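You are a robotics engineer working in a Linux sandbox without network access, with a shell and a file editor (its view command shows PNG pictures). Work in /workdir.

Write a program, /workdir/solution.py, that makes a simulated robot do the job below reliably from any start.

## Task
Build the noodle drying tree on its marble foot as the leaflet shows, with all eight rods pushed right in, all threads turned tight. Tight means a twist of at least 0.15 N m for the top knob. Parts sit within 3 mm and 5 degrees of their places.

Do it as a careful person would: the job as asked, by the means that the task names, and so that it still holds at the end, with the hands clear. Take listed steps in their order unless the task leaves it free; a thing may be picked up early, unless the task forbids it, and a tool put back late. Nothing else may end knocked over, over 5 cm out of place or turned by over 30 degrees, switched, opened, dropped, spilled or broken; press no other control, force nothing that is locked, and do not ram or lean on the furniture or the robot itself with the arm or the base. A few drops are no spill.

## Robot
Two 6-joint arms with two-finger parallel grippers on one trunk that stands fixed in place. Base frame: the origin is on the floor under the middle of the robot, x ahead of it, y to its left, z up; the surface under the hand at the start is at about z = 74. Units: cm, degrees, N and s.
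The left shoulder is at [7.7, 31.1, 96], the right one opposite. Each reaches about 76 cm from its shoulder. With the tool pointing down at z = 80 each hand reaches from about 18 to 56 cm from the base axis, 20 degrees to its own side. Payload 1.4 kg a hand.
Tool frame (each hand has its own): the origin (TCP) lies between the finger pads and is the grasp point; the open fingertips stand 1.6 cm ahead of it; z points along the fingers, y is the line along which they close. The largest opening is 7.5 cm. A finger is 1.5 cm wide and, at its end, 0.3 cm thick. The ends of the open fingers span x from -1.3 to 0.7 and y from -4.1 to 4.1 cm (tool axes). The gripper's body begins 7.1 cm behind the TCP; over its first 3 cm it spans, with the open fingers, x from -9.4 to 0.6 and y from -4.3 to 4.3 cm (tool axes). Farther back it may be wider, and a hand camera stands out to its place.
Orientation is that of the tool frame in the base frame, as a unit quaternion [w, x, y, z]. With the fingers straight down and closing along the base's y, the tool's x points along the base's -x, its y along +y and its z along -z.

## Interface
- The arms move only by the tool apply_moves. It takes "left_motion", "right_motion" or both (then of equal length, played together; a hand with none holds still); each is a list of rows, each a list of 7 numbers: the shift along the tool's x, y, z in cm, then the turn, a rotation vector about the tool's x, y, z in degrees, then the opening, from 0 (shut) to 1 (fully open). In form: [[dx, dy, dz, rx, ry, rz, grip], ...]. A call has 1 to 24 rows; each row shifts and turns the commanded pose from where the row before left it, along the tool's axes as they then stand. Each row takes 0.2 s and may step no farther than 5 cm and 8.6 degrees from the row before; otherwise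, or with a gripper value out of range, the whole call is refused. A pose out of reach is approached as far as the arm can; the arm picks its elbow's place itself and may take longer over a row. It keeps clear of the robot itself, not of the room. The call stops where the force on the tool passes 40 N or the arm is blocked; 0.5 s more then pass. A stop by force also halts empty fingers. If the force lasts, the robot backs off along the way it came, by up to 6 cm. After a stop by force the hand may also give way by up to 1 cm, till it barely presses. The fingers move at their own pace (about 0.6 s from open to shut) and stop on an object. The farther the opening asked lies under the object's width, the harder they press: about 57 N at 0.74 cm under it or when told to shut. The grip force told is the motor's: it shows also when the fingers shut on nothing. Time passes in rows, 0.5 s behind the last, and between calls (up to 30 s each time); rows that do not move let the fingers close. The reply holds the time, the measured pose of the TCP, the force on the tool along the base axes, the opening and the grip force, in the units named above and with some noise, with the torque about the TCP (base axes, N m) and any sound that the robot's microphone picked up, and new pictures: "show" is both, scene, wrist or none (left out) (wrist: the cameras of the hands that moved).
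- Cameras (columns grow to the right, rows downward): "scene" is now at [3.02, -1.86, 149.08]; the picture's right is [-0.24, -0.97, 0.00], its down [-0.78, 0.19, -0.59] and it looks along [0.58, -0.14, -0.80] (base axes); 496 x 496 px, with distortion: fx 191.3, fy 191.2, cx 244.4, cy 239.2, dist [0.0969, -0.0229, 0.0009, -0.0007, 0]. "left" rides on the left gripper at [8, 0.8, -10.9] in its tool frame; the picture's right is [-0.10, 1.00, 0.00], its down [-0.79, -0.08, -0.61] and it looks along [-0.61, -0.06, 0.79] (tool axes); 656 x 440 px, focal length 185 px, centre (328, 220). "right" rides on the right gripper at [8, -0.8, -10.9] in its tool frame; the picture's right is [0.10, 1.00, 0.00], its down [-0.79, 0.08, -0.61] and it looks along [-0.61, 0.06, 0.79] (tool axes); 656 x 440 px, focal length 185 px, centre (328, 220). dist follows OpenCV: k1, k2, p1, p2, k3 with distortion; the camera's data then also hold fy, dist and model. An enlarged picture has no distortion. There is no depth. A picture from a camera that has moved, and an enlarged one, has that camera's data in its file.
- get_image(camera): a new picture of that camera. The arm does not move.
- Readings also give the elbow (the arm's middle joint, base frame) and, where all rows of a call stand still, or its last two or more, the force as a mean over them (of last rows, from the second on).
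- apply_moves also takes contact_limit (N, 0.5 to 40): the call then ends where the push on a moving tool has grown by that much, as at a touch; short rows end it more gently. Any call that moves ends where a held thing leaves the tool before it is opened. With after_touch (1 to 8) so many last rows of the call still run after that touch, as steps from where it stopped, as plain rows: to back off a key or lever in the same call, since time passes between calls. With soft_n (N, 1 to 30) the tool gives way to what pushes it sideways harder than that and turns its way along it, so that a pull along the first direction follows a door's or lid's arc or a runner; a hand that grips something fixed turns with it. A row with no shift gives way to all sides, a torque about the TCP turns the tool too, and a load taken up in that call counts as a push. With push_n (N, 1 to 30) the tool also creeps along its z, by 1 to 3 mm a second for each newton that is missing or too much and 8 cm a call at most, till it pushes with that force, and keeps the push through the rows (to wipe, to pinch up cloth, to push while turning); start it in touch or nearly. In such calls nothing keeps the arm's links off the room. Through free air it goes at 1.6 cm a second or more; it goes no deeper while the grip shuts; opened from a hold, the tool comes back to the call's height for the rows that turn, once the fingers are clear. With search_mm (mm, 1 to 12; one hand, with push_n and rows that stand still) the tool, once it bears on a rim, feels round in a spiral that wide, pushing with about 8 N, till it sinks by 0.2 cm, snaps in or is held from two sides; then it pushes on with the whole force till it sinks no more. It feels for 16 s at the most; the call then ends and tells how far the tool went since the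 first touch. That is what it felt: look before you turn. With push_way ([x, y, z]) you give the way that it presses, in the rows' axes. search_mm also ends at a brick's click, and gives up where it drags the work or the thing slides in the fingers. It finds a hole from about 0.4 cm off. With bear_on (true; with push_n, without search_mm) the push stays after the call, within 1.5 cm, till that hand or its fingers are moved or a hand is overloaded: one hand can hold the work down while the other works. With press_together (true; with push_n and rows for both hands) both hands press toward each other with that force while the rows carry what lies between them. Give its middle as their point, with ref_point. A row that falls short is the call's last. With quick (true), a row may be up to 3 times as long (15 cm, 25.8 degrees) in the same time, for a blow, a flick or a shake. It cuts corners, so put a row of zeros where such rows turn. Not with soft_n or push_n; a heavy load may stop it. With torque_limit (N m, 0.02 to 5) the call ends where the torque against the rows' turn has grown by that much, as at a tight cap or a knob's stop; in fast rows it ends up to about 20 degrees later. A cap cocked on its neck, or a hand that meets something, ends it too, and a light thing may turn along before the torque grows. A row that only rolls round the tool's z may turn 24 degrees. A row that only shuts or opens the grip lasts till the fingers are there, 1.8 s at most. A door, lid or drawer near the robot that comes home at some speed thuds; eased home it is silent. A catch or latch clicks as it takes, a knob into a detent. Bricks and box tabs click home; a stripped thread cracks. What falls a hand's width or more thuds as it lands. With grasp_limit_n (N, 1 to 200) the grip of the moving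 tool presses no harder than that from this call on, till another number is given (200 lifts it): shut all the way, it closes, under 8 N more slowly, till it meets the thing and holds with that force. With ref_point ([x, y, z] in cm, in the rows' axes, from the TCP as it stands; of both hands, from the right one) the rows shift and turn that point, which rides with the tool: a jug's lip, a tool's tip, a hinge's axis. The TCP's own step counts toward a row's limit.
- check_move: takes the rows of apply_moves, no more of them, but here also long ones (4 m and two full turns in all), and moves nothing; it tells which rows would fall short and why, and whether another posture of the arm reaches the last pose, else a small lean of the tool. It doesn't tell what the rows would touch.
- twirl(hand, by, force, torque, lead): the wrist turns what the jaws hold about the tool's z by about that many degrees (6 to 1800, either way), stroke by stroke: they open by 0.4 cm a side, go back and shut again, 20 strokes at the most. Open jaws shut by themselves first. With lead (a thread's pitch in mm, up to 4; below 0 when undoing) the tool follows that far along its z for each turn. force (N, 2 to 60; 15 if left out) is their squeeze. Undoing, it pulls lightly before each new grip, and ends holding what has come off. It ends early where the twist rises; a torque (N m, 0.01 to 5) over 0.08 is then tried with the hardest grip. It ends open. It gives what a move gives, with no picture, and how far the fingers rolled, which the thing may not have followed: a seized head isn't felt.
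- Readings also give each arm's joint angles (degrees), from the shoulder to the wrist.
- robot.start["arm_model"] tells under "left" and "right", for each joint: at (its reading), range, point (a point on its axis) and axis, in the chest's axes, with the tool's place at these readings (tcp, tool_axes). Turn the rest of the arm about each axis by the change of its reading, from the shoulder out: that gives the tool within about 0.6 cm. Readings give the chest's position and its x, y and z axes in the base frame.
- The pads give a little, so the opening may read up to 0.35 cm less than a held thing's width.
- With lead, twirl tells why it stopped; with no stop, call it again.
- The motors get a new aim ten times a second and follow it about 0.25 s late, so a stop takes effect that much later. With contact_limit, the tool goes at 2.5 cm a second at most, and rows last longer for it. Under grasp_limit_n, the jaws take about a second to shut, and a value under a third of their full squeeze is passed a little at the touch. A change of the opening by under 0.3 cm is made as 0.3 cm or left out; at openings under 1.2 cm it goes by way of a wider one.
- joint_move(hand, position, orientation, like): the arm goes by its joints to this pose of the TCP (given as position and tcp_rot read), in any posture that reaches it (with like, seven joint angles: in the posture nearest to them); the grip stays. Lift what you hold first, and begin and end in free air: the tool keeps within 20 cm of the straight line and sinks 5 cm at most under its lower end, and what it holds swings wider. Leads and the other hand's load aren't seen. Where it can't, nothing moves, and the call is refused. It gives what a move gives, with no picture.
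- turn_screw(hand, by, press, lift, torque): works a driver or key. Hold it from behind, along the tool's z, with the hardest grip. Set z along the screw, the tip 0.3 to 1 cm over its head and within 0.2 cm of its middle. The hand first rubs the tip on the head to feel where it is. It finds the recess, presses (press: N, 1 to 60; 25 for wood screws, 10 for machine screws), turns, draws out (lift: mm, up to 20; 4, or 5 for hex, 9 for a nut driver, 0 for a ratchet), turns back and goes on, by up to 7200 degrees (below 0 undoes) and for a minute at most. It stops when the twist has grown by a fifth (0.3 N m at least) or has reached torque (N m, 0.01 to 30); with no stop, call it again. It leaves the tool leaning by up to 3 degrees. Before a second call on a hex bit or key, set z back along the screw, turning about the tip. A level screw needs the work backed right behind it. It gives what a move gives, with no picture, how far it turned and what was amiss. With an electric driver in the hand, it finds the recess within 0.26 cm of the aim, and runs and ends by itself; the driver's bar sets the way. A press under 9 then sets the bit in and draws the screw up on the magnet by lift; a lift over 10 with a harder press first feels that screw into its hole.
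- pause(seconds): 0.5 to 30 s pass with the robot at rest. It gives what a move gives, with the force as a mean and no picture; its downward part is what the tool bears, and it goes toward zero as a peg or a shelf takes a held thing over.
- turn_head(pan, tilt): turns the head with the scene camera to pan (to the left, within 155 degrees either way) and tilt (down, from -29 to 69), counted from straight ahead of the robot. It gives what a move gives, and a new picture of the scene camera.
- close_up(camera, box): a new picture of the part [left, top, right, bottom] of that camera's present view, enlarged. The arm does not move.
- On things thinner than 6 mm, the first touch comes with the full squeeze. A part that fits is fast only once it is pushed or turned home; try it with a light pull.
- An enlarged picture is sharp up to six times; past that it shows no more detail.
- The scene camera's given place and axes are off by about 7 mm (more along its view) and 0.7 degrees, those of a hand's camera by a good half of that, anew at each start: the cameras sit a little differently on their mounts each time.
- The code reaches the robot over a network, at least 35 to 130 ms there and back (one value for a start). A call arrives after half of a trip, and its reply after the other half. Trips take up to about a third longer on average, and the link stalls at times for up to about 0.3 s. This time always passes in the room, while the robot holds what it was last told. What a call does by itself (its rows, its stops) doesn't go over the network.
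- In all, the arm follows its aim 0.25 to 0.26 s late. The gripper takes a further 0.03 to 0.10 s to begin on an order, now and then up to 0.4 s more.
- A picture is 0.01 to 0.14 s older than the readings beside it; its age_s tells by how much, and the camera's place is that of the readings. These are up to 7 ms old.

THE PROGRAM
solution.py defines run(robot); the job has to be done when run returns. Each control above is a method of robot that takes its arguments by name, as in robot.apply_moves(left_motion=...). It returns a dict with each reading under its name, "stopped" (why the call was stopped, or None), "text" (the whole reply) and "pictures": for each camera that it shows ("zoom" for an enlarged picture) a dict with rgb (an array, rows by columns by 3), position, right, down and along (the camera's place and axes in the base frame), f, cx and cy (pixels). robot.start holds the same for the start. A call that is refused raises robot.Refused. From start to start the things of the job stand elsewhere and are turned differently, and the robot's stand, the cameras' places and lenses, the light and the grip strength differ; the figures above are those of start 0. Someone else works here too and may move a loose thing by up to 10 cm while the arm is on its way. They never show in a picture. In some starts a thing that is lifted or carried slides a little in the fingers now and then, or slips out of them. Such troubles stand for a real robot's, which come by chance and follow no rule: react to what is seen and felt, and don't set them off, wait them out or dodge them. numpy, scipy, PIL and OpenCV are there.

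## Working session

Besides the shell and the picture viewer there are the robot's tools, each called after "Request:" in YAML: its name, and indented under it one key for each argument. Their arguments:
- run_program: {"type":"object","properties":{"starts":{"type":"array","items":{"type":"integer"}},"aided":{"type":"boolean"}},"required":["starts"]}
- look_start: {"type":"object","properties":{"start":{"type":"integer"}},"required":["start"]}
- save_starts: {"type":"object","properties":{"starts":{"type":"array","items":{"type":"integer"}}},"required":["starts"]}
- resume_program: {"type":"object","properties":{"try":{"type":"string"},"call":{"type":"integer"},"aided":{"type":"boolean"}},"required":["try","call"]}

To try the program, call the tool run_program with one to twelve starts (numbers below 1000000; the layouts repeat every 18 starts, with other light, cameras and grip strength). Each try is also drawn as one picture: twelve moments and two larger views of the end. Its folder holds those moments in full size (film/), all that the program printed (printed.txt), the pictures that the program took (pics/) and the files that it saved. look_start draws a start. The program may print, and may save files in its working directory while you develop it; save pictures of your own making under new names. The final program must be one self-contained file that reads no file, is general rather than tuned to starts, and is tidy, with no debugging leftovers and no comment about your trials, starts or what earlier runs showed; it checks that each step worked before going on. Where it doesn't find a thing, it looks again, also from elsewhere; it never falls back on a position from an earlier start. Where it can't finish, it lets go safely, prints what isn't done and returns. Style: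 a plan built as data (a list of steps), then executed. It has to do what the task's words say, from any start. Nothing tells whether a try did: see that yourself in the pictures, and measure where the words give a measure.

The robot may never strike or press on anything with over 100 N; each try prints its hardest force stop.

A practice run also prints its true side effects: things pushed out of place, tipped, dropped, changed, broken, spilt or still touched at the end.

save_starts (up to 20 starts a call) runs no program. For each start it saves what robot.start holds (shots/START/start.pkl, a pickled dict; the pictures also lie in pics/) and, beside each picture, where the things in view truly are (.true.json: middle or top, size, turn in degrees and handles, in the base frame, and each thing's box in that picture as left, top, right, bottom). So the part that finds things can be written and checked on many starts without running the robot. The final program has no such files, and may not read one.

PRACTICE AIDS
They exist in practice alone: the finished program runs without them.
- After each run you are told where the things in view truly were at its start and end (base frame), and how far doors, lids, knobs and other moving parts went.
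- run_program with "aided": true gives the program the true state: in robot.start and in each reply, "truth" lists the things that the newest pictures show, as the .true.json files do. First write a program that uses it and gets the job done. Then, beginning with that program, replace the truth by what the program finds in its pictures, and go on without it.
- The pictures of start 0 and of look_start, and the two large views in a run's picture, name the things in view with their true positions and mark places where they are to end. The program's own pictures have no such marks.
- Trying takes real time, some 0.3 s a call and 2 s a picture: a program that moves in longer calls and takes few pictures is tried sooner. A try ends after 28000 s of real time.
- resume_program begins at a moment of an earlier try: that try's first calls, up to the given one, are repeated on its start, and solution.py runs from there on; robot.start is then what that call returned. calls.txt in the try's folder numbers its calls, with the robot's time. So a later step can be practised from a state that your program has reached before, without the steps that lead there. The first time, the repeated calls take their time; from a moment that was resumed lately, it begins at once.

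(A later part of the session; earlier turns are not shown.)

```bash
cd /workdir && sed -n 2305,2855p solution.py
```

```text
            rearrange(cell, names[0], errand)
        elif not any(lay_anew(cell, name, errand) for name in strayed if name not in usable):
            return min(usable.values(), key=lambda choice: (
                choice.name not in strayed, choice.cost - 0.02 * norm(choice.place[:3, 3] - arm_base('right'))))
    raise Missing(f'the {kind} could not be taken so that it fits')


# ---------------------------------------------------------------- fitting a held part

class Fitting:
    """The filling of one seat. Heights count back along the seat's z axis."""

    def __init__(self, cell, step, place):
        self.cell, self.belief, self.step, self.place = cell, cell.belief, step, place
        self.arm = self.name = None
        self.engaged = False    # whether the held part has been led up to the mouth or into it

    @property
    def helper(self):
        return self.cell.other(self.arm)

    @property
    def seat(self):
        return self.belief[self.step.base] @ self.place

    @property
    def tip(self):
        return self.arm.grip[:3, 3]

    def at(self, height, wiggle=np.eye(4)):
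        return self.seat @ shift(z=height) @ wiggle @ inv(self.arm.grip)

    def height(self):
        return float((inv(self.seat) @ self.belief[self.name])[2, 3])

    def mouth(self, *heights):
        return apply(self.seat, [(0, 0, self.step.stroke + height) for height in heights])

    def look(self, camera, close=False, least=0.4):
        """Look at the seat's mouth and the part, or only its tip; tell which of the two were there."""
        points = self.mouth(-0.7, 1.5)
        if not close:
            points = np.vstack([points, self.cell.corners(self.name)])
        names = self.step.base, self.name
        return set(self.cell.look(camera, *names, points=points, margin=self.step.margin, least=least))

    def allow_play(self):
        """The post has play in the foot, and so has what is on it."""
        if self.step.base != 'foot':
            self.belief.loosen('post', doubt(0.02, (0.25, 0.25, 0.7)))

    def allow_slide(self, cm, degrees):
        self.belief.loosen(self.name, doubt((cm, 0.01, cm), (0.1, degrees, 0.1), self.arm.tool))

    def choose_twin(self):
        return Reach(self.cell, self.arm, self.name).fitting(self.seat, self.step.stroke, inv(self.arm.grip))[1]

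    def fetch(self):
        """Have the part in a hand, held so that it can go in."""
        cell, step = self.cell, self.step
        if not any(arm.held and kind_of(arm.held) == step.part for arm in cell.arms.values()):
            take(cell, way_to_take(cell, step.part, lambda: self.seat, step.stroke))
        self.arm = next(arm for arm in cell.arms.values() if arm.held)
        self.name = self.arm.held
        rest(self.helper)
        twin = self.choose_twin()
        if twin is None:
            put_away(cell, self.arm)
            raise Trouble(f'the {self.name} was held so that it could not be fitted')
        self.place = self.place @ twin

    def bring_helper(self):
        axis, mouth = self.seat[:3, 2], self.mouth(0, 0.7, 1.4, 2.5)
        sight = np.cross(np.cross(axis, mouth[0] - self.belief[self.arm.camera][:3, 3]), axis)
        watch(self.cell, self.helper, mouth, across(axis, sight), skip=[self.name, self.step.base])

    def make_out(self, camera):
        """Look at the mouth and the part; where the part does not show, it may have slid in the fingers."""
        seen = self.look(camera, least=0.45)
        if self.name not in seen and self.cell.in_sight(camera, self.name):
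            self.allow_slide(0.8, 9)
            seen |= self.look(camera, least=0.45)
        return seen

    def line_up(self):
        """Bring the part just before the mouth, seen from both hands; tell whether it shows there."""
        arm, stroke = self.arm, self.step.stroke
        self.allow_play()
        self.allow_slide(0.25, 2.5)
        seen = self.make_out(arm.camera)
        if seen == {self.name, self.step.base}:
            arm.glide(self.at(stroke + 1.0))
        self.bring_helper()
        seen |= self.make_out(self.helper.camera)
        if self.step.base not in seen:
            raise Lost('foot', f'the {self.step.base} is not where it was')
        if self.name not in seen:
            put_away(self.cell, arm)
            raise Trouble(f'the {self.name} shifted in the fingers')
        arm.settle(self.at(stroke + 0.5), self.tip, within=0.15)
        return any([self.name in self.look(camera, close=True) for camera in (arm.camera, self.helper.camera)])

    def push(self, poses, force):
        self.arm.move(*poses, load=-force * self.seat[:3, 2], point=self.tip)

    def circle(self, height, radius, twist, turns=2):
        angles = np.arange(6 * turns + 1) * 60
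        sizes = np.r_[np.linspace(0.6, 1, len(angles) - 1), 0]
        return [self.at(height, pose(level(a) * radius * s, rot(Z * twist * s * np.sin(np.radians(a / 2)))))
                for a, s in zip(angles, sizes)]

    def enter(self):
        """Lead the part in by its chamfer; tell whether it went in."""
        stroke, goal = self.step.stroke, self.step.stroke - self.step.lead
        self.arm.settle(self.at(stroke + 0.3), self.tip, within=0.1)
        self.engaged = True
        self.push([self.at(h) for h in np.arange(stroke, goal - 0.5, -0.2)], 0.5)
        for share, radius in ((0.3, 0.2), (0.6, 0.35)):
            if self.height() > goal:
                self.push(self.circle(self.height() - 0.4, radius, 2), share * self.step.force)
        return self.height() < goal

    def slide_home(self):
        """Push on, harder where it sticks, till the part stands under the full force."""
        force = 1.0
        for _ in range(30):
            before = self.height()
            stride = float(np.clip(before - 0.2, 0.4, 1.8))
            poses = [self.at(before - d) for d in np.linspace(0, stride, 5)[1:]]
            if force > 3 and before > 0.3:
                poses += self.circle(before - stride, 0.15, 1.5, turns=1)
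            self.push(poses, force)
            if before - self.height() > 0.4 * stride + 0.1 and self.height() > -1:
                force = max(1.0, force - 2)
            elif force < self.step.force:
                force = min(self.step.force, force + 3)
            else:
                break
        deepest = self.height()
        self.arm.move(self.at(max(deepest, -self.step.give)))
        return deepest < min(0.45, self.step.stroke - self.step.lead)

    def back_out(self):
        self.arm.glide(self.at(self.step.stroke + 2.0), step=0.8)
        self.engaged = False

    def withdraw(self):
        self.arm.set_gap(gap_for(self.name))
        self.arm.glide(drawn_back(self.arm.tool, self.seat))

    def let_go(self):
        self.arm.release(self.step.base)
        self.withdraw()

    def insert(self):
        """Bring the part to its seat and into it."""
        self.engaged = False
        self.arm.travel(self.at(self.step.stroke + 2.5))
        for _ in range(4):
            if self.line_up() and self.enter() and self.slide_home():
                return self.let_go()
            self.back_out()
        put_away(self.cell, self.arm)
        raise Trouble(f'the {self.name} would not go in')

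    def suppose(self, height):
        """Take the part to be in its seat, at about this height."""
        cov = doubt((0.06, 0.06, 0.35), (1, 1, 1.5), self.place)
        self.belief.put(self.name, self.place @ shift(z=height), cov, self.step.base)

    def check(self, *expected):
        """Look for the part where it was let go, at one height after another; gives its height over the seat."""
        cameras = self.arm.camera, self.helper.camera
        self.allow_play()
        for second_view, height in itertools.product((False, True), expected):
            self.suppose(height)
            if second_view:
                corners = self.cell.corners(self.name)
                watch(self.cell, self.helper, corners, along(corners[0] - arm_base(self.helper.hand)), [self.name])
            if any([self.name in self.look(camera, least=0.65) for camera in cameras]):
                return self.height()
        raise Lost(self.name, f'the {self.name} did not stay in its place')

    def way_to_push(self):
        """The arm, grasp and twin with which the part is best taken hold of where it sits; or None."""
        stroke = self.height() - 2.5
        errand = Errand(self.cell, self.name, self.seat, stroke)
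        ways = [(*grasps[0], arm) for arm, grasps in errand.grasps.items() if grasps]
        if not ways:
            return None
        _, grasp, arm = min(ways, key=lambda way: way[0])
        return arm, grasp, Reach(self.cell, arm, self.name).fitting(self.seat, stroke, grasp)[1]

    def push_again(self):
        name, way = self.name, self.way_to_push()
        if way is None:
            raise Missing(f'the {name} is not right home, and cannot be reached')
        arm, grasp, twin = way
        rename_axes(self.belief, name, self.belief[name] @ twin)
        self.arm, self.place, arm.opening = arm, self.place @ twin, gap_for(name) / OPEN
        rest(self.helper)
        arm.travel(drawn_back(self.belief[name] @ grasp, self.seat))
        self.look(arm.camera)
        arm.settle(drawn_back(self.belief[name] @ grasp, self.seat), within=0.15)
        arm.glide(self.belief[name] @ grasp)
        grip_part(arm, name)
        self.slide_home()
        self.let_go()
        self.view_with(self.helper)

    def view_with(self, arm):
        """Bring a free hand to where it sees the fitted part square from the side."""
        axis, length = self.seat[:3, 2], shape_of(self.name).corners()[:, 2].max()
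        points = np.vstack([self.mouth(0), apply(self.seat, np.outer((0.5, 1, 1), length * Z))])
        watch(self.cell, arm, points, lambda sight: 3 * (sight @ axis) ** 2, [self.name, self.step.base], stay=0.6)

    def leeway(self, pushes):
        """The more pushes a part has stood, the more of a gap is put down to the cameras."""
        return self.step.leeway + 0.06 * pushes

    def finish(self):
        """Make sure that the part is right home."""
        pushes = 0
        while self.check(0, self.height()) > self.leeway(pushes):
            if pushes == 3:
                raise Missing(f'the {self.name} does not go right home')
            self.push_again()
            pushes += 1

    def run(self):
        """Go on from wherever the last attempt got to."""
        find(self.cell, 'foot')
        if self.belief.parents.get(self.name) != self.step.base:
            self.fetch()
            try:
                self.insert()
            except Slipped:
                aside = norm((inv(self.seat) @ self.belief[self.name])[:2, 3])
                if not self.engaged and (aside > 0.6 or self.height() > self.step.stroke + 1):
                    raise
                print(f'The {self.name} slipped at the mouth of its seat.')
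                self.belief.attach(self.name, self.step.base)
                self.withdraw()
        self.finish()


class Rechecking(Fitting):
    """A second look at a seat that has been filled."""

    def __init__(self, cell, step, place):
        super().__init__(cell, step, place)
        fitted = [name for name in cell.things if kind_of(name) == step.part and cell.belief.parents[name] == step.base]
        self.name = min(fitted, key=lambda name: norm(cell.belief[name][:3, 3] - self.seat[:3, 3]))
        self.arm, self.seen = cell.arms['left'], False
        self.suppose(0)

    def measure_with(self, arm):
        self.view_with(arm)
        self.cell.look(arm.camera, 'foot', 'post')
        self.seen |= self.name in self.look(arm.camera, least=0.55)

    def amiss(self, pushes):
        return not self.seen or self.height() > self.leeway(pushes)

    def run(self):
        if self.seen and self.belief.parents[self.name] == self.step.base:
            self.push_again()
        super().run()


# ---------------------------------------------------------------- screwing the knob on

PITCH, THREAD = 0.12, 0.7    # in cm: a turn, and all of the thread
SNUG, TIGHT = 0.07, 0.25     # N m beyond what the motors tell while the knob runs free
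SQUEEZE, MOST_SQUEEZE = 19, 36


@dataclass
class Swing:
    """A stroke of an arm about an upright axis: its clockwise degrees, where it starts, the grasp."""
    span: int
    start: int
    arm: Arm
    grasp: np.ndarray


def longest_swing(cell, arm, axis, grasp, heights):
    """The longest stroke that an arm can make with a grasp, at each of these heights."""
    reach, free = Reach(cell, arm, 'knob'), np.ones(72, bool)
    for height in heights:
        poses = [axis @ shift(z=height) @ turn(Z, 5 * k) @ grasp for k in range(72)]
        free &= np.array([arm.spare(T) > 6 for T in poses])
        free &= reach.body.clearances([joints_for(arm.hand, T) for T in poses], reach.room) > 1.0
    best, count = (0, 0), 0
    for k, flag in enumerate(np.r_[free, free]):
        count = count + 1 if flag else 0
        best = max(best, (count, k))
    return Swing(5 * (best[0] - 1), 5 * best[1], arm, grasp)


class Screwing(Fitting):
    """The knob is set on the stud and turned, stroke by stroke, with the hand swinging round it.

    The squeeze is kept so low that the fingers would slip before the twist could harm the thread.
    """

    def __init__(self, *arguments):
        super().__init__(*arguments)
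        self.swing, self.twists = None, [0.0]

    def choose_twin(self):
        swing = longest_swing(self.cell, self.arm, self.seat, inv(self.arm.grip), (THREAD, self.step.stroke + 2.5))
        self.swing = Swing(max(swing.span, 0), 0, self.arm, swing.grasp)
        return turn(Z, swing.start) if self.swing.span else super().choose_twin()

    def slide_home(self):
        """Start the thread under a light push."""
        rest(self.helper)
        close_on(self.arm, self.name, SQUEEZE)
        span = self.swing.span
        self.push([self.at(THREAD, turn(Z, -a)) for a in np.linspace(0, span, 2 + span // 7)], 2)
        return self.height() < THREAD + 0.2

    def hand_at(self, height, degrees):
        return self.seat @ shift(z=max(height, 0)) @ turn(Z, self.swing.start - degrees) @ self.swing.grasp

    def stroke_angle(self):
        """How far into its stroke the hand is."""
        middle = self.swing.span / 2
        return middle - rotvec(self.arm.tool @ inv(self.hand_at(0, middle)))[2]

    def sweep(self, height, degrees):
        """Swing the hand round the stud to an angle of its stroke."""
        begin = self.stroke_angle()
        angles = np.linspace(begin, degrees, 2 + int(abs(degrees - begin) / 7.2))[1:]
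        self.arm.move(*(self.hand_at(height, a) for a in angles))

    def draw_back(self, height):
        self.arm.set_gap(gap_for(self.name))
        self.sweep(height, self.swing.span / 2)
        self.arm.glide(self.arm.tool @ shift(z=-RETREAT))

    def let_go(self):
        self.swing.grasp = inv(self.arm.grip)
        self.arm.move(self.arm.tool)
        self.arm.release(self.step.base)
        self.draw_back(THREAD)

    def twist(self):
        """The twist with which the knob holds against the hand, less what the joints' friction shows."""
        arm = self.arm
        self.twists.append((arm.torque + np.cross(arm.tool[:3, 3] - self.seat[:3, 3], arm.force) / 100)[2])
        return self.twists[-1] - np.clip(np.median(self.twists), 0, 0.1)

    def take_hold(self, height):
        """Bring the hand that can make the longest strokes round the knob."""
        grasps = [shift(z=2.1) @ aimed((0, 0, 0), 0, lean) @ shift(x=0.3) for lean in (50, 40, 60, 70)]
        swings = [longest_swing(self.cell, arm, self.seat, grasp, (0, THREAD))
                  for grasp in grasps for arm in (self.arm, self.helper)]
        self.swing = max(swings, key=lambda swing: swing.span + 15 * (swing.arm is self.arm))
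        self.arm = arm = self.swing.arm
        rest(self.helper)
        arm.opening = gap_for(self.name) / OPEN
        arm.travel(self.hand_at(height, self.swing.span / 2) @ shift(z=-RETREAT))
        self.look(arm.camera)
        arm.glide(self.hand_at(height, self.swing.span / 2))
        arm.bias = np.zeros(6)

    def stroke(self, height, angles, squeeze, enough):
        """Turn the knob from angle to angle till it holds with enough twist; gives the last twist."""
        self.sweep(height, angles[0])
        close_on(self.arm, self.name, squeeze)
        for degrees in angles[1:]:
            self.sweep(height, degrees)
            twist = self.twist() if self.arm.grips(self.name) else 2 * SNUG
            if twist > enough or not self.arm.grips(self.name):
                break
        self.arm.set_gap(gap_for(self.name) - 0.7)
        return twist

    def tighten(self, height):
        """Run the knob down in long strokes, and tighten it in short ones; tell whether it came tight."""
        self.take_hold(height)
        span, twist, squeeze, tight = self.swing.span, 0.0, SQUEEZE, False
        while not tight and squeeze < MOST_SQUEEZE:
            if twist > SNUG:
                squeeze += 3
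                twist = self.stroke(height, span / 2 + np.arange(-21, 22, 7), squeeze, TIGHT)
                tight = twist > TIGHT
            else:
                twist = self.stroke(height, np.linspace(0, span, 2 + span // 30), squeeze, SNUG)
                height -= PITCH * self.stroke_angle() / 360
                squeeze += 2 * (height < -0.2)
        self.draw_back(height)
        return tight

    def finish(self):
        height = self.check(THREAD, 0)
        for rounds in range(3):
            tight = self.tighten(min(height, THREAD))
            self.bring_helper()
            height = self.check(0, THREAD)
            if tight and height < self.leeway(rounds):
                return
        raise Missing('the knob did not come tight')


# ---------------------------------------------------------------- the plan

@dataclass
class Step:
    """One picture of the leaflet. Lengths are in cm, along the way on which the part goes in."""
    text: str
    part: str
    base: str
    seats: list            # the part's poses in the base's frame
    stroke: float          # from the mouth to the seat
    lead: float            # once the hand has gone on this far, the part has found its way
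    margin: float          # what to take into a picture around the mouth
    force: float = 7.0     # N, the firmest push
    give: float = 0.1      # how far the seat gives way to a push
    leeway: float = 0.3    # how far the part may seem to be short of its seat
    skill: type = Fitting

    def carry_out(self, cell):
        """Fill the seats, those first that are farthest from the left arm."""
        def distance(seat):
            return norm(apply(cell.belief[self.base] @ seat, 10 * Z) - arm_base('left'))

        for seat in sorted(self.seats, key=distance, reverse=True):
            persist(cell, self.skill(cell, self, seat).run)


@dataclass
class Review:
    """A last look at the seats of some steps, whose parts may have been nudged since."""
    text: str
    steps: list

    def measure(self, cell):
        checks = [Rechecking(cell, step, seat) for step in self.steps for seat in step.seats]
        checks[0].allow_play()
        for arm in cell.arms.values():
            rest(cell.other(arm))
            for check in sorted(checks, key=lambda check: heading(check.seat[:3, 2]) % 180):
                check.measure_with(arm)
        return checks

    def carry_out(self, cell):
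        for pushes in range(3):
            amiss = [check for check in persist(cell, lambda: self.measure(cell)) if check.amiss(pushes)]
            beyond_reach = [check for check in amiss if check.seen and check.way_to_push() is None]
            for check in amiss:
                if check not in beyond_reach:
                    persist(cell, check.run)
            if amiss == beyond_reach:
                break
        if beyond_reach:
            raise Missing(f'the {beyond_reach[0].name} is not right home, and cannot be reached')


def onto_post(text, part, height, degrees=0, **more):
    seat = shift(z=SHOULDER + height) @ turn(Z, degrees)
    return Step(text, part, 'post', [seat], POST_LENGTH - SHOULDER - height, **more)


def rods_into(hub, floor, lead):
    seats = [frame(level(90 * k) * floor + Z * HUB_HEIGHT / 2, level(90 * k), Z) for k in range(4)]
    return Step(f'push four rods into the {hub}', 'rod', hub, seats, HUB_RADIUS - floor, lead, 3.0,
                force=2.5, give=0.3, leeway=0.2)


TRUNK_STEPS = [
    Step('stand the lifting stick in the foot', 'stick', 'foot', [shift(*STICK_HOLE, -STICK_HOLE_DEPTH)],
         STICK_HOLE_DEPTH, 0.8, 2.0),
    Step('stand the post in the foot', 'post', 'foot', [shift(z=-POST_HOLE_DEPTH)], POST_HOLE_DEPTH, 0.8, 2.6),
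    onto_post('slide the dark hub onto the post', 'dark hub', 0, lead=2.0, margin=3.8),
    onto_post('slide the spacer onto the post', 'spacer', HUB_HEIGHT, lead=2.0, margin=2.4),
    onto_post('slide the red hub onto the post', 'red hub', HUB_HEIGHT + SPACER_HEIGHT, 45, lead=2.0, margin=3.8),
    onto_post('screw the knob on tight', 'knob', 2 * HUB_HEIGHT + SPACER_HEIGHT, lead=0.2, margin=2.4,
              force=4.0, leeway=0.2, skill=Screwing),
]
ROD_STEPS = [rods_into('dark hub', 0.8, lead=1.3), rods_into('red hub', 1.13, lead=1.9)]
PLAN = [*TRUNK_STEPS, *ROD_STEPS, Review('make sure that all eight rods are right in', ROD_STEPS)]


def persist(cell, action, tries=6):
    """Carry an action out; after a trouble, take stock and try again."""
    lost = []
    for left in reversed(range(tries)):
        try:
            while lost:
                look_again(cell, lost.pop())
            return action()
        except Missing:
            raise
        except Trouble as trouble:
            print(f'Trouble: {trouble}.')
            if not left:
                raise
            if isinstance(trouble, Slipped):
                cell.forget(trouble.name)
            if isinstance(trouble, Lost):
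                lost.append(trouble.name)


def get_ready(cell):
    for arm in cell.arms.values():
        arm.glide(shift(z=max(0, 96 - arm.tool[2, 3])) @ arm.tool)
    survey(cell)
    for arm in cell.arms.values():
        persist(cell, lambda: (cell.knows('foot') or find(cell, 'foot'), calibrate(cell, arm)))
    for name in BOARDS + PARTS:
        if not cell.knows(name):
            persist(cell, lambda: find(cell, name))


def lay_out(cell, steps):
    """While nothing stands in the way yet, move the parts that could not be taken in their turn."""
    built = {}
    for step in steps:
        seat = built.get(step.base, cell.belief[step.base]) @ step.seats[0]
        with contextlib.suppress(Missing):    # it may yet come free when the parts before it are gone
            persist(cell, lambda: way_to_take(cell, step.part, lambda: seat, step.stroke, built))
        built[step.part] = seat


def stand_clear(cell):
    """Set down whatever is held, and take the hands away."""
    for arm in cell.arms.values():
        try:
            if arm.held:
                put_away(cell, arm)
            rest(arm)
        except Exception as trouble:
            print(f'The {arm.hand} hand is not clear: {trouble}.')


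def run(robot):
    cell, to_do = Cell(robot), list(PLAN)
    try:
        get_ready(cell)
        lay_out(cell, TRUNK_STEPS)
        while to_do:
            to_do[0].carry_out(cell)
            print(f'Done: {to_do.pop(0).text}.')
    except Exception as trouble:    # whatever it is, the hands are still taken away
        print(f'Stopped: {trouble}.')
    stand_clear(cell)
    for step in to_do:
        print(f'Not done: {step.text}.')
```

```bash
cd /workdir && sed -n 1,24p solution.py; sed -n 312,442p solution.py; cat shots/0/pics/000_scene.true.json | head -c 2500; echo; cat dev/e_common.py dev/e_dbg.py dev/e_r.py
```

```text
"""Builds the noodle drying tree on its marble foot, in the leaflet's order.

The parts are found by fitting their outlines to the pictures. Every fit goes into one Kalman filter, which
also learns how far the arms and cameras are from their readings. One hand fits a part while the other
watches from the side, and each part is measured in its seat before the next is taken.
The steps are listed in PLAN, near the end of the file; lengths are in cm and angles in degrees.
"""
import contextlib
import functools
import itertools
from dataclasses import dataclass, field

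import cv2
import numpy as np
from scipy.spatial import ConvexHull, KDTree
from scipy.spatial.distance import cdist
from scipy.spatial.transform import Rotation


# ---------------------------------------------------------------- geometry

X, Y, Z = np.eye(3)


# ---------------------------------------------------------------- the parts and the hand

TABLE = 74.0
FOOT_HEIGHT, POST_HOLE_DEPTH, STICK_HOLE_DEPTH = 3.2, 2.4, 2.2
STICK_HOLE, STICK_LENGTH = (5.0, -5.0), 14.0
SHOULDER, POST_TOP, POST_LENGTH = 15.2, 23.7, 24.9
HUB_HEIGHT, SPACER_HEIGHT, KNOB_HEIGHT = 2.6, 3.4, 3.4
ROD_LENGTH, HUB_RADIUS = 14.0, 3.0
RACK = [frame((-ROD_LENGTH / 2, 3.4 * (k - 3.5), 1.3), X, Z) for k in range(8)]
RESTS = {'rod': ('rod board', RACK),
         'stick': ('post board', [frame((-1.6 - 7 * way, 4.5, 1.3), way * X, Z) for way in (1, -1)])}


def foot_shape():
    """Origin in the middle of the top face."""
    shape = Shape(0.3).prism(square(15), -FOOT_HEIGHT, 0)
    shape.walls(square(15), square(2.48), -FOOT_HEIGHT, 0).slab(0, 0, (7.5, 7.5), 0)
    shape.slab(0, 0, (1.24, 1.24), 0).slab(*STICK_HOLE, (0.55, 0.55), 0)
    shape.spacing = 0.12
    shape.prism(square(2.48), -POST_HOLE_DEPTH, 0, (False, True), hollow=True)
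    return shape.prism(square(1.09, STICK_HOLE), -STICK_HOLE_DEPTH, 0, (False, True), hollow=True)


def stick_shape():
    """Origin at the blue end."""
    shape = Shape(0.12).tower([(0.69, 0), (1, 0.3), (1, STICK_LENGTH)]).prism(square(1), 11, 11, (True, False))
    shape.core = Shape().solid(square(0.8), 0, 11).solids
    return shape


def post_shape():
    """Origin at the thick end."""
    profile = [(2, 0), (2.4, 0.3), (2.4, SHOULDER), (1.6, SHOULDER), (1.6, POST_TOP - 0.3), (1.2, POST_TOP)]
    return Shape(0.15).tower(profile).lathe([(0.36, POST_TOP), (0.36, POST_LENGTH)], rims=(1,))


def hub_shape(hole_turn):
    """Origin in the middle of the underside; the rods' holes face along x and y."""
    outline = np.array([apply(turn(Z, 90 * k), (3, y, 0))[:2] for k in range(4) for y in (-1.8, 1.8)])
    hole = square(1.66, degrees=hole_turn)
    shape = Shape(0.15).prism(outline, 0, HUB_HEIGHT).prism(hole, 0, HUB_HEIGHT, hollow=True)
    for k in range(4):
        mouth = frame(level(90 * k) * 3 + Z * HUB_HEIGHT / 2, level(90 * k))
        shape.ring(mouth, 0.52, [(0, 1), (0, -1)])
    return shape.walls(outline, hole, 0, HUB_HEIGHT)


def spacer_shape():
    shape = Shape(0.1).prism(square(2.57), 0, SPACER_HEIGHT)
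    shape.prism(square(1.67), 0, SPACER_HEIGHT, hollow=True)
    return shape.walls(square(2.57), square(1.67), 0, SPACER_HEIGHT)


def knob_shape():
    profile = [(1.39, 0), (1.39, 1.3), (1.69, 2.0), (1.59, 2.8), (0.89, KNOB_HEIGHT)]
    return Shape(0.08).lathe(profile, rims=(0, 4)).ring(np.eye(4), 0.44, [(0, -1), (0, 1)])


def rod_shape():
    profile = [(0.37, 0), (0.5, 0.15), (0.5, ROD_LENGTH - 0.15), (0.37, ROD_LENGTH)]
    return Shape(0.2).lathe(profile, rims=(0, 3))


def board_shape(length, width, bars):
    """Origin in the middle of the top face; bars run along y, given as (x, y, length, height)."""
    outline = square(1) * (length, width)
    shape = Shape(0.5).prism(outline, -1, 0).solid(outline, -1, 0).slab(0, 0, (length / 2, width / 2), 0)
    shape.core = shape.solids[:1]
    for x, y, span, height in bars:
        shape.solid(square(1) * (0.85, span) + (x, y), 0, height).slab(x, y, (0.42, span / 2), min(height, 0.8))
    return shape


def leaflet_shape(width=42.0, back=0.42):
    """Origin in the middle of the lower edge; it leans back along x. Only its lowest strip is drawn."""
    def sheet(height):
        return np.array([(0, -1, 0), (back, -1, 1), (back, 1, 1), (0, 1, 0)]) * (height, width / 2, height)

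    shape, front, strip = Shape(0.4, bare=True), np.array([-1, 0, back]), sheet(5)
    for k in (0, 2, 3):
        shape.edge(strip[k], strip[(k + 1) % 4], front, -front)
    shape.core, shape.solids = ([Convex(np.vstack([sheet(h), sheet(h) + 0.3 * X]))] for h in (5, 27))
    return shape


SHAPES = {'post board': board_shape(29, 26, [(-6.1, 4.5, 3, 0.8), (2.9, 4.5, 3, 0.8), (6.7, 10, 4, 0.4)]),
          'rod board': board_shape(19, 28, [(x, 0, 26.4, 1.25) for x in (-5, 5)]),
          'leaflet': leaflet_shape(), 'foot': foot_shape(), 'stick': stick_shape(), 'post': post_shape(),
          'dark hub': hub_shape(0), 'spacer': spacer_shape(), 'red hub': hub_shape(45),
          'knob': knob_shape(), 'rod': rod_shape()}


def kind_of(name):
    return name.rstrip(' 0123456789')


def shape_of(name):
    return SHAPES[kind_of(name)]


PLATE = Shape().solid(square(1) * (24.7, 87) + (3.65, 0), 79, 85.3)
OPEN = 7.5
FINGER_SECTIONS = [(1.6, -0.6, 0, 0.3), (0.9, -1.0, 0, 0.4), (-1.1, -2.8, 0.05, 0.75),
                   (-4.0, -5.6, 0.2, 1.95), (-6.5, -9.4, 0.3, 2.9)]
FINGER_EDGES = [((0.58, 0.33, 1.2), (0.59, 0.70, -0.9)), ((0.63, 1.03, -1.9), (0.64, 2.16, -4.6)),
                ((-0.95, -0.04, 0.9), (-4.15, 0.16, -2.6)), ((0.58, 0.04, 1.6), (0.58, 0.18, 1.6))]


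@functools.cache
def gripper_shape(gap):
    """The gripper in the tool frame: the fingers' outlines and all that blocks a view."""
    shape = Shape(0.12, bare=True)
    for side in (-1, 1):
        for a, b in np.add(FINGER_EDGES, (0, gap / 2, 0)) * (1, side, 1):
            shape.edge(a, b, X - Z, Z - X)
        for pair in zip(FINGER_SECTIONS, FINGER_SECTIONS[1:]):
            shape.solids.append(Convex([(x, side * (gap / 2 + y), z) for z, back, *ys in pair
                                        for x in (back, 0.65) for y in ys]))
    half = max(4.3, gap / 2 + 2.9)
    shape.solids.append(block((-9.4, 0.65), (-half, half), (-9.8, -6.3)))
    shape.solids.append(block((-7.4, -1.4), (-3, 3), (-22, -9.8)))
    return shape


# ---------------------------------------------------------------- pictures and edge fitting

DIRECTIONS, SURE = 12, 255
# Hue and its leeway in degrees, least and most saturation, most brightness.
COLOURS = {'red': (0, 13, 0.45, 1, 1), 'brown': (19, 13, 0.3, 1, 0.82), 'wood': (39, 23, 0.1, 1, 1),
           'blue': (222, 34, 0.16, 1, 1), 'green': (128, 45, 0.08, 1, 1), 'pale': (0, 180, 0, 0.33, 1)}
TABLE_COLOUR = np.array([0.81, 1.0, 0.83])
{"time_s": 0.0, "things": [{"name": "marble foot", "centre": [48.9, -7.3, 75.6], "size": [15.0, 15.0, 3.2], "yaw": -95.0, "tilt": 0, "foot_top_z": [74.0, 77.2], "box": [214, 236, 252, 271]}, {"name": "noodle post", "centre": [53.1, -34.9, 76.2], "size": [2.4, 2.4, 24.9], "yaw": -95.0, "tilt": 90, "foot_top_z": [75.0, 77.4], "box": [280, 226, 312, 237]}, {"name": "dark hub", "centre": [36.0, -29.0, 76.3], "size": [6.0, 6.0, 2.6], "yaw": 134.0, "tilt": 0, "foot_top_z": [75.0, 77.6], "box": [283, 257, 299, 275]}, {"name": "hub spacer", "centre": [34.2, -48.2, 76.7], "size": [2.6, 2.6, 3.4], "yaw": -55.0, "tilt":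 0, "foot_top_z": [75.0, 78.4], "box": [328, 254, 341, 265]}, {"name": "red hub", "centre": [31.3, -39.2, 76.3], "size": [6.0, 6.0, 2.6], "yaw": -179.0, "tilt": 0, "foot_top_z": [75.0, 77.6], "box": [308, 262, 328, 280]}, {"name": "drying rod", "centre": [32.1, 20.7, 76.3], "size": [1.0, 1.0, 14.0], "yaw": -5.0, "tilt": 90, "foot_top_z": [75.8, 76.8], "box": [146, 300, 187, 310]}, {"name": "drying rod", "centre": [35.5, 20.4, 76.3], "size": [1.0, 1.0, 14.0], "yaw": -5.0, "tilt": 90, "foot_top_z": [75.8, 76.8], "box": [148, 291, 188, 301]}, {"name": "drying rod", "centre": [38.9, 20.1, 76.3], "size": [1.0, 1.0, 14.0], "yaw": -5.0, "tilt": 90, "foot_top_z": [75.8, 76.8], "box": [149, 283, 188, 292]}, {"name": "drying rod", "centre": [42.3, 19.8, 76.3], "size": [1.0, 1.0, 14.0], "yaw": -5.0, "tilt": 90, "foot_top_z": [75.8, 76.8], "box": [150, 275, 188, 283]}, {"name": "drying rod", "centre": [45.7, 19.6, 76.3], "size": [1.0, 1.0, 14.0], "yaw": -5.0, "tilt": 90, "foot_top_z": [75.8, 76.8], "box": [152, 268, 188, 275]}, {"name": "drying rod", "centre": [49.1, 19.3, 76.3], "size": [1.0, 1.0, 14.0], "yaw": -5.0, "tilt": 90, "foot_top_z": [75.8, 76.8], "box": [153, 261, 188, 268]}, {"name": "drying rod", "centre": [52.5, 19.0, 76.3], "size": [1.0, 1.0, 14.0], "yaw": -5.0, "tilt": 90, "foot_top_z": [75.8, 76.8], "box": [154, 254, 188, 261]}, {"name": "drying rod", "centre": [55.8, 18.7, 76.3], "size": [1.0, 1.0, 14.0], "yaw": -5.0, "tilt": 90, "foot_top_z": [75.8, 76.8], "box": [155, 248, 188, 254]}, {"name": "lifting stick", "centre": [47.6, -33.6, 76.3], "size": [1.0, 1.0, 14.0], "yaw": 142.0, "tilt": 90, "foot_top_z": [75.8, 76.8], "box": [285, 238, 304, 244]}, {"name": "top knob", "centre": [48.1, -45.8, 76.7], "size": [3.4, 3.4, 3.4], "yaw": -169.0, "tilt": 0, "foot_top_z":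 [75.0, 78.4], "box": [310, 231, 318, 240]}, {"name": "post board", "centre": [43.1
import pickle
class Rec:
    def __init__(s,r): s.r=r; s.start=r.start; s.Refused=r.Refused; s.log=[('start',{},s.strip(r.start))]
    def strip(s,d):
        d=dict(d); d['pictures']={c:{k:v for k,v in p.items() if k!='rgb'} for c,p in d.get('pictures',{}).items()}; return d
    def __getattr__(s,n):
        def f(**kw):
            o=getattr(s.r,n)(**kw); s.log.append((n,kw,s.strip(o))); return o
        return f
    def save(s): pickle.dump(s.log,open('log.pkl','wb'))
import pickle,traceback,time,os,builtins
np.set_printoptions(precision=2,suppress=True,linewidth=200)
_n=[0];BASE=[0]
def CN(cell): return BASE[0]+len(getattr(cell.robot,'log',[0]))-1
def _dots(im,view,sh,T,c):
    for u in view.project(apply(T,view.visible(sh,T)[0])):
        cv2.circle(im,tuple(np.round(u*16).astype(int).tolist()),12,c,-1,cv2.LINE_AA,4)
def _shot(self,view):
    if not hasattr(view,'saved'):
        view.saved=1;SHOTS.append(dict(call=getattr(view,'call',None),cam=view.name,camera=view.camera,poses={n:self.belief[n] for n in self.things+list(SIDE)},gaps={h:a.gap for h,a in self.arms.items()}))
def _note(self,view,name,fit,prior):
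    _n[0]+=1
    im=view.rgb.copy();sh=shape_of(name)
    _dots(im,view,sh,prior,(255,0,255));_dots(im,view,sh,fit.pose,(0,255,255))
    cv2.putText(im,f'{_n[0]} {name} {fit.support:.2f} c{CN(self)}',(5,20),0,.6,(255,255,0),2)
    if view.size[0]<700: cv2.imwrite(f'fit_{_n[0]:03d}.jpg',im[...,::-1],[1,85])
    _shot(self,view)
    LOG(f'  fit{_n[0]} c{CN(self)} {view.name[:5]} {name} sup {fit.support:.2f} n {fit.count} d',offset(fit.pose,prior))
def _note_search(self,plan,sharp,name,mark,T):
    _n[0]+=1;view=sharp or plan;im=view.rgb.copy();_shot(self,view)
    if T is not None: _dots(im,view,shape_of(name),T,(0,255,255))
    cv2.putText(im,f'{_n[0]} SEARCH {name} {mark:.2f} c{CN(self)}',(5,20),0,.6,(255,255,0),2)
    if sharp or CN(self)>40 or name=='spacer': cv2.imwrite(f'fit_{_n[0]:03d}.jpg',im[...,::-1],[1,85])
    LOG(f' search{_n[0]} c{CN(self)} {view.name[:5]} {name} mark {mark:.2f}',*(() if T is None else (apply(T,shape_of(name).middle),'tilt',round(angle(T[:3,2],Z)))))
SHOTS=[]
Cell.note=_note;Cell.note_search=_note_search
_log=open('dbg.txt','w')
def LOG(*a): builtins.print(*a,file=_log,flush=True)
def print(*a):
    import sys
    if sys.exc_info()[1] is not None and not isinstance(sys.exc_info()[1],Trouble): traceback.print_exc(file=_log)
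    LOG('>>',*a);builtins.print(*a)
def extra(r): return [l for l in r['text'].split('\n') if not l.startswith(('left_','right_','time','chest','head','left joints','right joints'))]
_call=Cell.call
def _logged(self,control,**kw):
    r=_call(self,control,**kw);self.last=r if 'time' in r else getattr(self,'last',None)
    if control not in('close_up','get_image','turn_head','pause') and (extra(r) or r['stopped']): LOG(f'  ! c{CN(self)}',r['stopped'],extra(r))
    return r
Cell.call=_logged
_zoom=Cell.zoom
def _z(self,*a):
    v=_zoom(self,*a);v.call=CN(self);return v
Cell.zoom=_z
def show(arm,tag,*more):
    r=arm.cell.last
    LOG(f'c{CN(arm.cell)} t{r["time"]:.0f} cpu{time.process_time():.0f}',tag,arm.hand,'p',arm.tool[:3,3],'F',arm.force,'gap',arm.gap,*more)
def checkpoint(c,tag):
    st=dict(call=CN(c),belief=vars(c.belief),arms={h:{k:v for k,v in vars(a).items() if k not in('cell','belief')} for h,a in c.arms.items()},
        cell={k:v for k,v in vars(c).items() if k not in('robot','belief','arms','last','table')},table=c.table.points if c.table else None)
    pickle.dump(st,open(f'ck_{CN(c)}.pkl','wb'));LOG('== checkpoint',tag,'call',CN(c))
def restore(robot,path):
    st=pickle.load(open(path,'rb'));c=Cell.__new__(Cell);vars(c).update(st['cell']);c.robot=robot;c.table=Convex(st['table'])
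    c.belief=Belief();vars(c.belief).update(st['belief']);c.arms={h:Arm(c,h) for h in SIDE}
    for h,a in c.arms.items(): vars(a).update(st['arms'][h])
    if not hasattr(c,'gains'): c.gains={k:c.white_balance(k) if 0 else 1.0 for k in c.lenses}
    BASE[0]=st['call'];c.last=robot.start;return c
def miss(f): return offset(inv(f.seat)@f.belief[f.name],np.eye(4))
def _after(owner,name,g):
    old=owner[name] if isinstance(owner,dict) else getattr(owner,name)
    def new(*a,**k):
        r=old(*a,**k);g(r,*a,**k);return r
    owner.__setitem__(name,new) if isinstance(owner,dict) else setattr(owner,name,new)
def _before(owner,name,g):
    old=owner[name] if isinstance(owner,dict) else getattr(owner,name)
    def new(*a,**k):
        g(*a,**k);return old(*a,**k)
    owner.__setitem__(name,new) if isinstance(owner,dict) else setattr(owner,name,new)
_G=globals()
_after(Fitting,'push',lambda r,f,p,force:show(f.arm,f' push {force:.1f} n{len(p)}',miss(f)))
_after(Fitting,'line_up',lambda r,f:show(f.arm,'lined',miss(f),'doubt',np.sqrt(np.diag(f.belief.doubt(f.name,f.step.base)))))
_after(Fitting,'check',lambda r,f,*a:show(f.arm,'CHECK '+f.name,miss(f),'doubt',np.sqrt(np.diag(f.belief.doubt(f.name,f.step.base)))[:3]))
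_after(Screwing,'twist',lambda r,f:LOG(f'   tw c{CN(f.cell)} {r:.2f} at {f.stroke_angle():.0f} grip',f.cell.last[f.arm.hand+'_finger_force'],'knob in tool',(inv(f.arm.tool)@f.seat@shift(z=2.1+f._h))[:3,3]))
_before(Screwing,'stroke',lambda f,h,*a:setattr(f,'_h',max(h,0)))
_after(Screwing,'stroke',lambda r,f,h,angles,sq,en:LOG(f'stroke c{CN(f.cell)} h {h:.2f} {angles[0]:.0f}..{f.stroke_angle():.0f}/{angles[-1]:.0f} sq {sq} twist {r:.2f}'))
_before(_G,'take',lambda c,ch:LOG(f'TAKE c{CN(c)} cpu{time.process_time():.0f}',ch.name,ch.arm.hand,f'cost {ch.cost:.2f}',ch.grasp[:3,3],'skew',ch.skew,'lean',round(angle(ch.grasp[:3,2],-Z)*np.sign(ch.grasp[0,2]))))
_after(_G,'take',lambda r,c,ch:show(ch.arm,'taken',offset(ch.arm.grip,inv(ch.grasp))))
_after(_G,'rake',lambda r,c,n:LOG(f'RAKE c{CN(c)}',n,r,apply(c.belief[n],7*Z)))
_before(_G,'set_down',lambda c,ch:LOG('SET DOWN',ch.name,ch.place[:3,3],ch.place[:3,2],ch.skew))
_before(Fitting,'run',lambda f:f.name or checkpoint(f.cell,f.step.part+' '+str([k for k,s in enumerate(f.step.seats) if s is f.place])))
_after(Rechecking,'amiss',lambda r,f,p:LOG('REVIEW',f.name,f.step.base,round(heading(f.seat[:3,2])),f.seen,miss(f),'doubt',np.sqrt(np.diag(f.belief.doubt(f.name,f.step.base)))[:3],r))
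_after(Rechecking,'measure_with',lambda r,f,a:LOG('  rv',a.hand,f.name,f'{f.height():.2f}',f'cos {abs(unit(apply(f.seat,7*Z)-f.belief[a.camera][:3,3])@f.seat[:3,2]):.2f}'))
_before(Review,'carry_out',lambda s,c:checkpoint(c,'review'))
_after(Fitting,'push_again',lambda r,f:LOG('PUSHED AGAIN',f.name,f.arm.hand))
def go_on(cell,first,last=9):
    try:
        for step in PLAN[first:last]: step.carry_out(cell);print('Done:',step.text)
    except Trouble as t: print('Stopped',t)
    stand_clear(cell)
_run=run
def main(robot): _run(robot)
def run(robot):
    robot=Rec(robot)
    try: main(robot)
    except Exception: traceback.print_exc(file=_log);_log.flush();builtins.print('CRASH')
    robot.save();pickle.dump(SHOTS,open('shots.pkl','wb'))
def truth(cell):
    r=cell.call('get_image',camera='left');tr=r.get('truth',[]);tr=tr['things'] if isinstance(tr,dict) else tr
    return [(t['centre'],t.get('yaw')) for t in tr if t['name'].startswith('drying rod') and t['centre'][2]<75]
def main(robot):
    cell=restore(robot,'/workdir/runs/049_start17/ck_640.pkl');BASE[0]=623
    for a in cell.arms.values():
        a.command=None;a.read(robot.start);a.bias=np.zeros(6);a.opening=a.gap/OPEN
    arm=cell.arms['left'];name='rod 2'
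    for lean,pull in ((55,3),(45,4),(35,4),(25,5)):
        arm.set_gap(2.6);cell.belief.loosen(name,doubt((2,2,.1),(1,1,8)))
        if not inspect(cell,name) and not look_again(cell,name): break
        T=cell.belief[name];mid=apply(T,7*Z);out=unit(np.cross(T[:3,2],Z));out*=np.sign(out@(mid-arm_base('left')))
        o=lean+8;behind=0.5/np.tan(np.radians((90-o)/2))+0.8
        best=max((aimed(np.r_[(mid+behind*out)[:2],mid[2]-.5],heading(out),lean,roll)@shift(y=0,z=-1.6) for roll in (90,-90)),key=arm.spare)
        best=shift(z=0.3*np.sin(np.radians(lean))-.1)@best
        LOG('lean',lean,'mid',mid,'spare',arm.spare(best),truth(cell))
        if arm.spare(best)<2: continue
        arm.opening=0;arm.travel(shift(z=4)@best);cell.look(arm.camera,name);arm.glide(shift(z=1.5)@best);arm.settle(shift(z=1.5)@best,within=.25)
        arm.glide(best,step=.5);show(arm,'down',offset(arm.tool,best),truth(cell))
        for k in range(pull+1):
            arm.glide(pose(-out*(k+1))@best,step=.4);show(arm,f'pull {k+1}',offset(arm.tool,pose(-out*(k+1))@best),truth(cell))
        arm.glide(shift(z=5)@arm.tool);LOG('after',truth(cell))
    stand_clear(cell)
```

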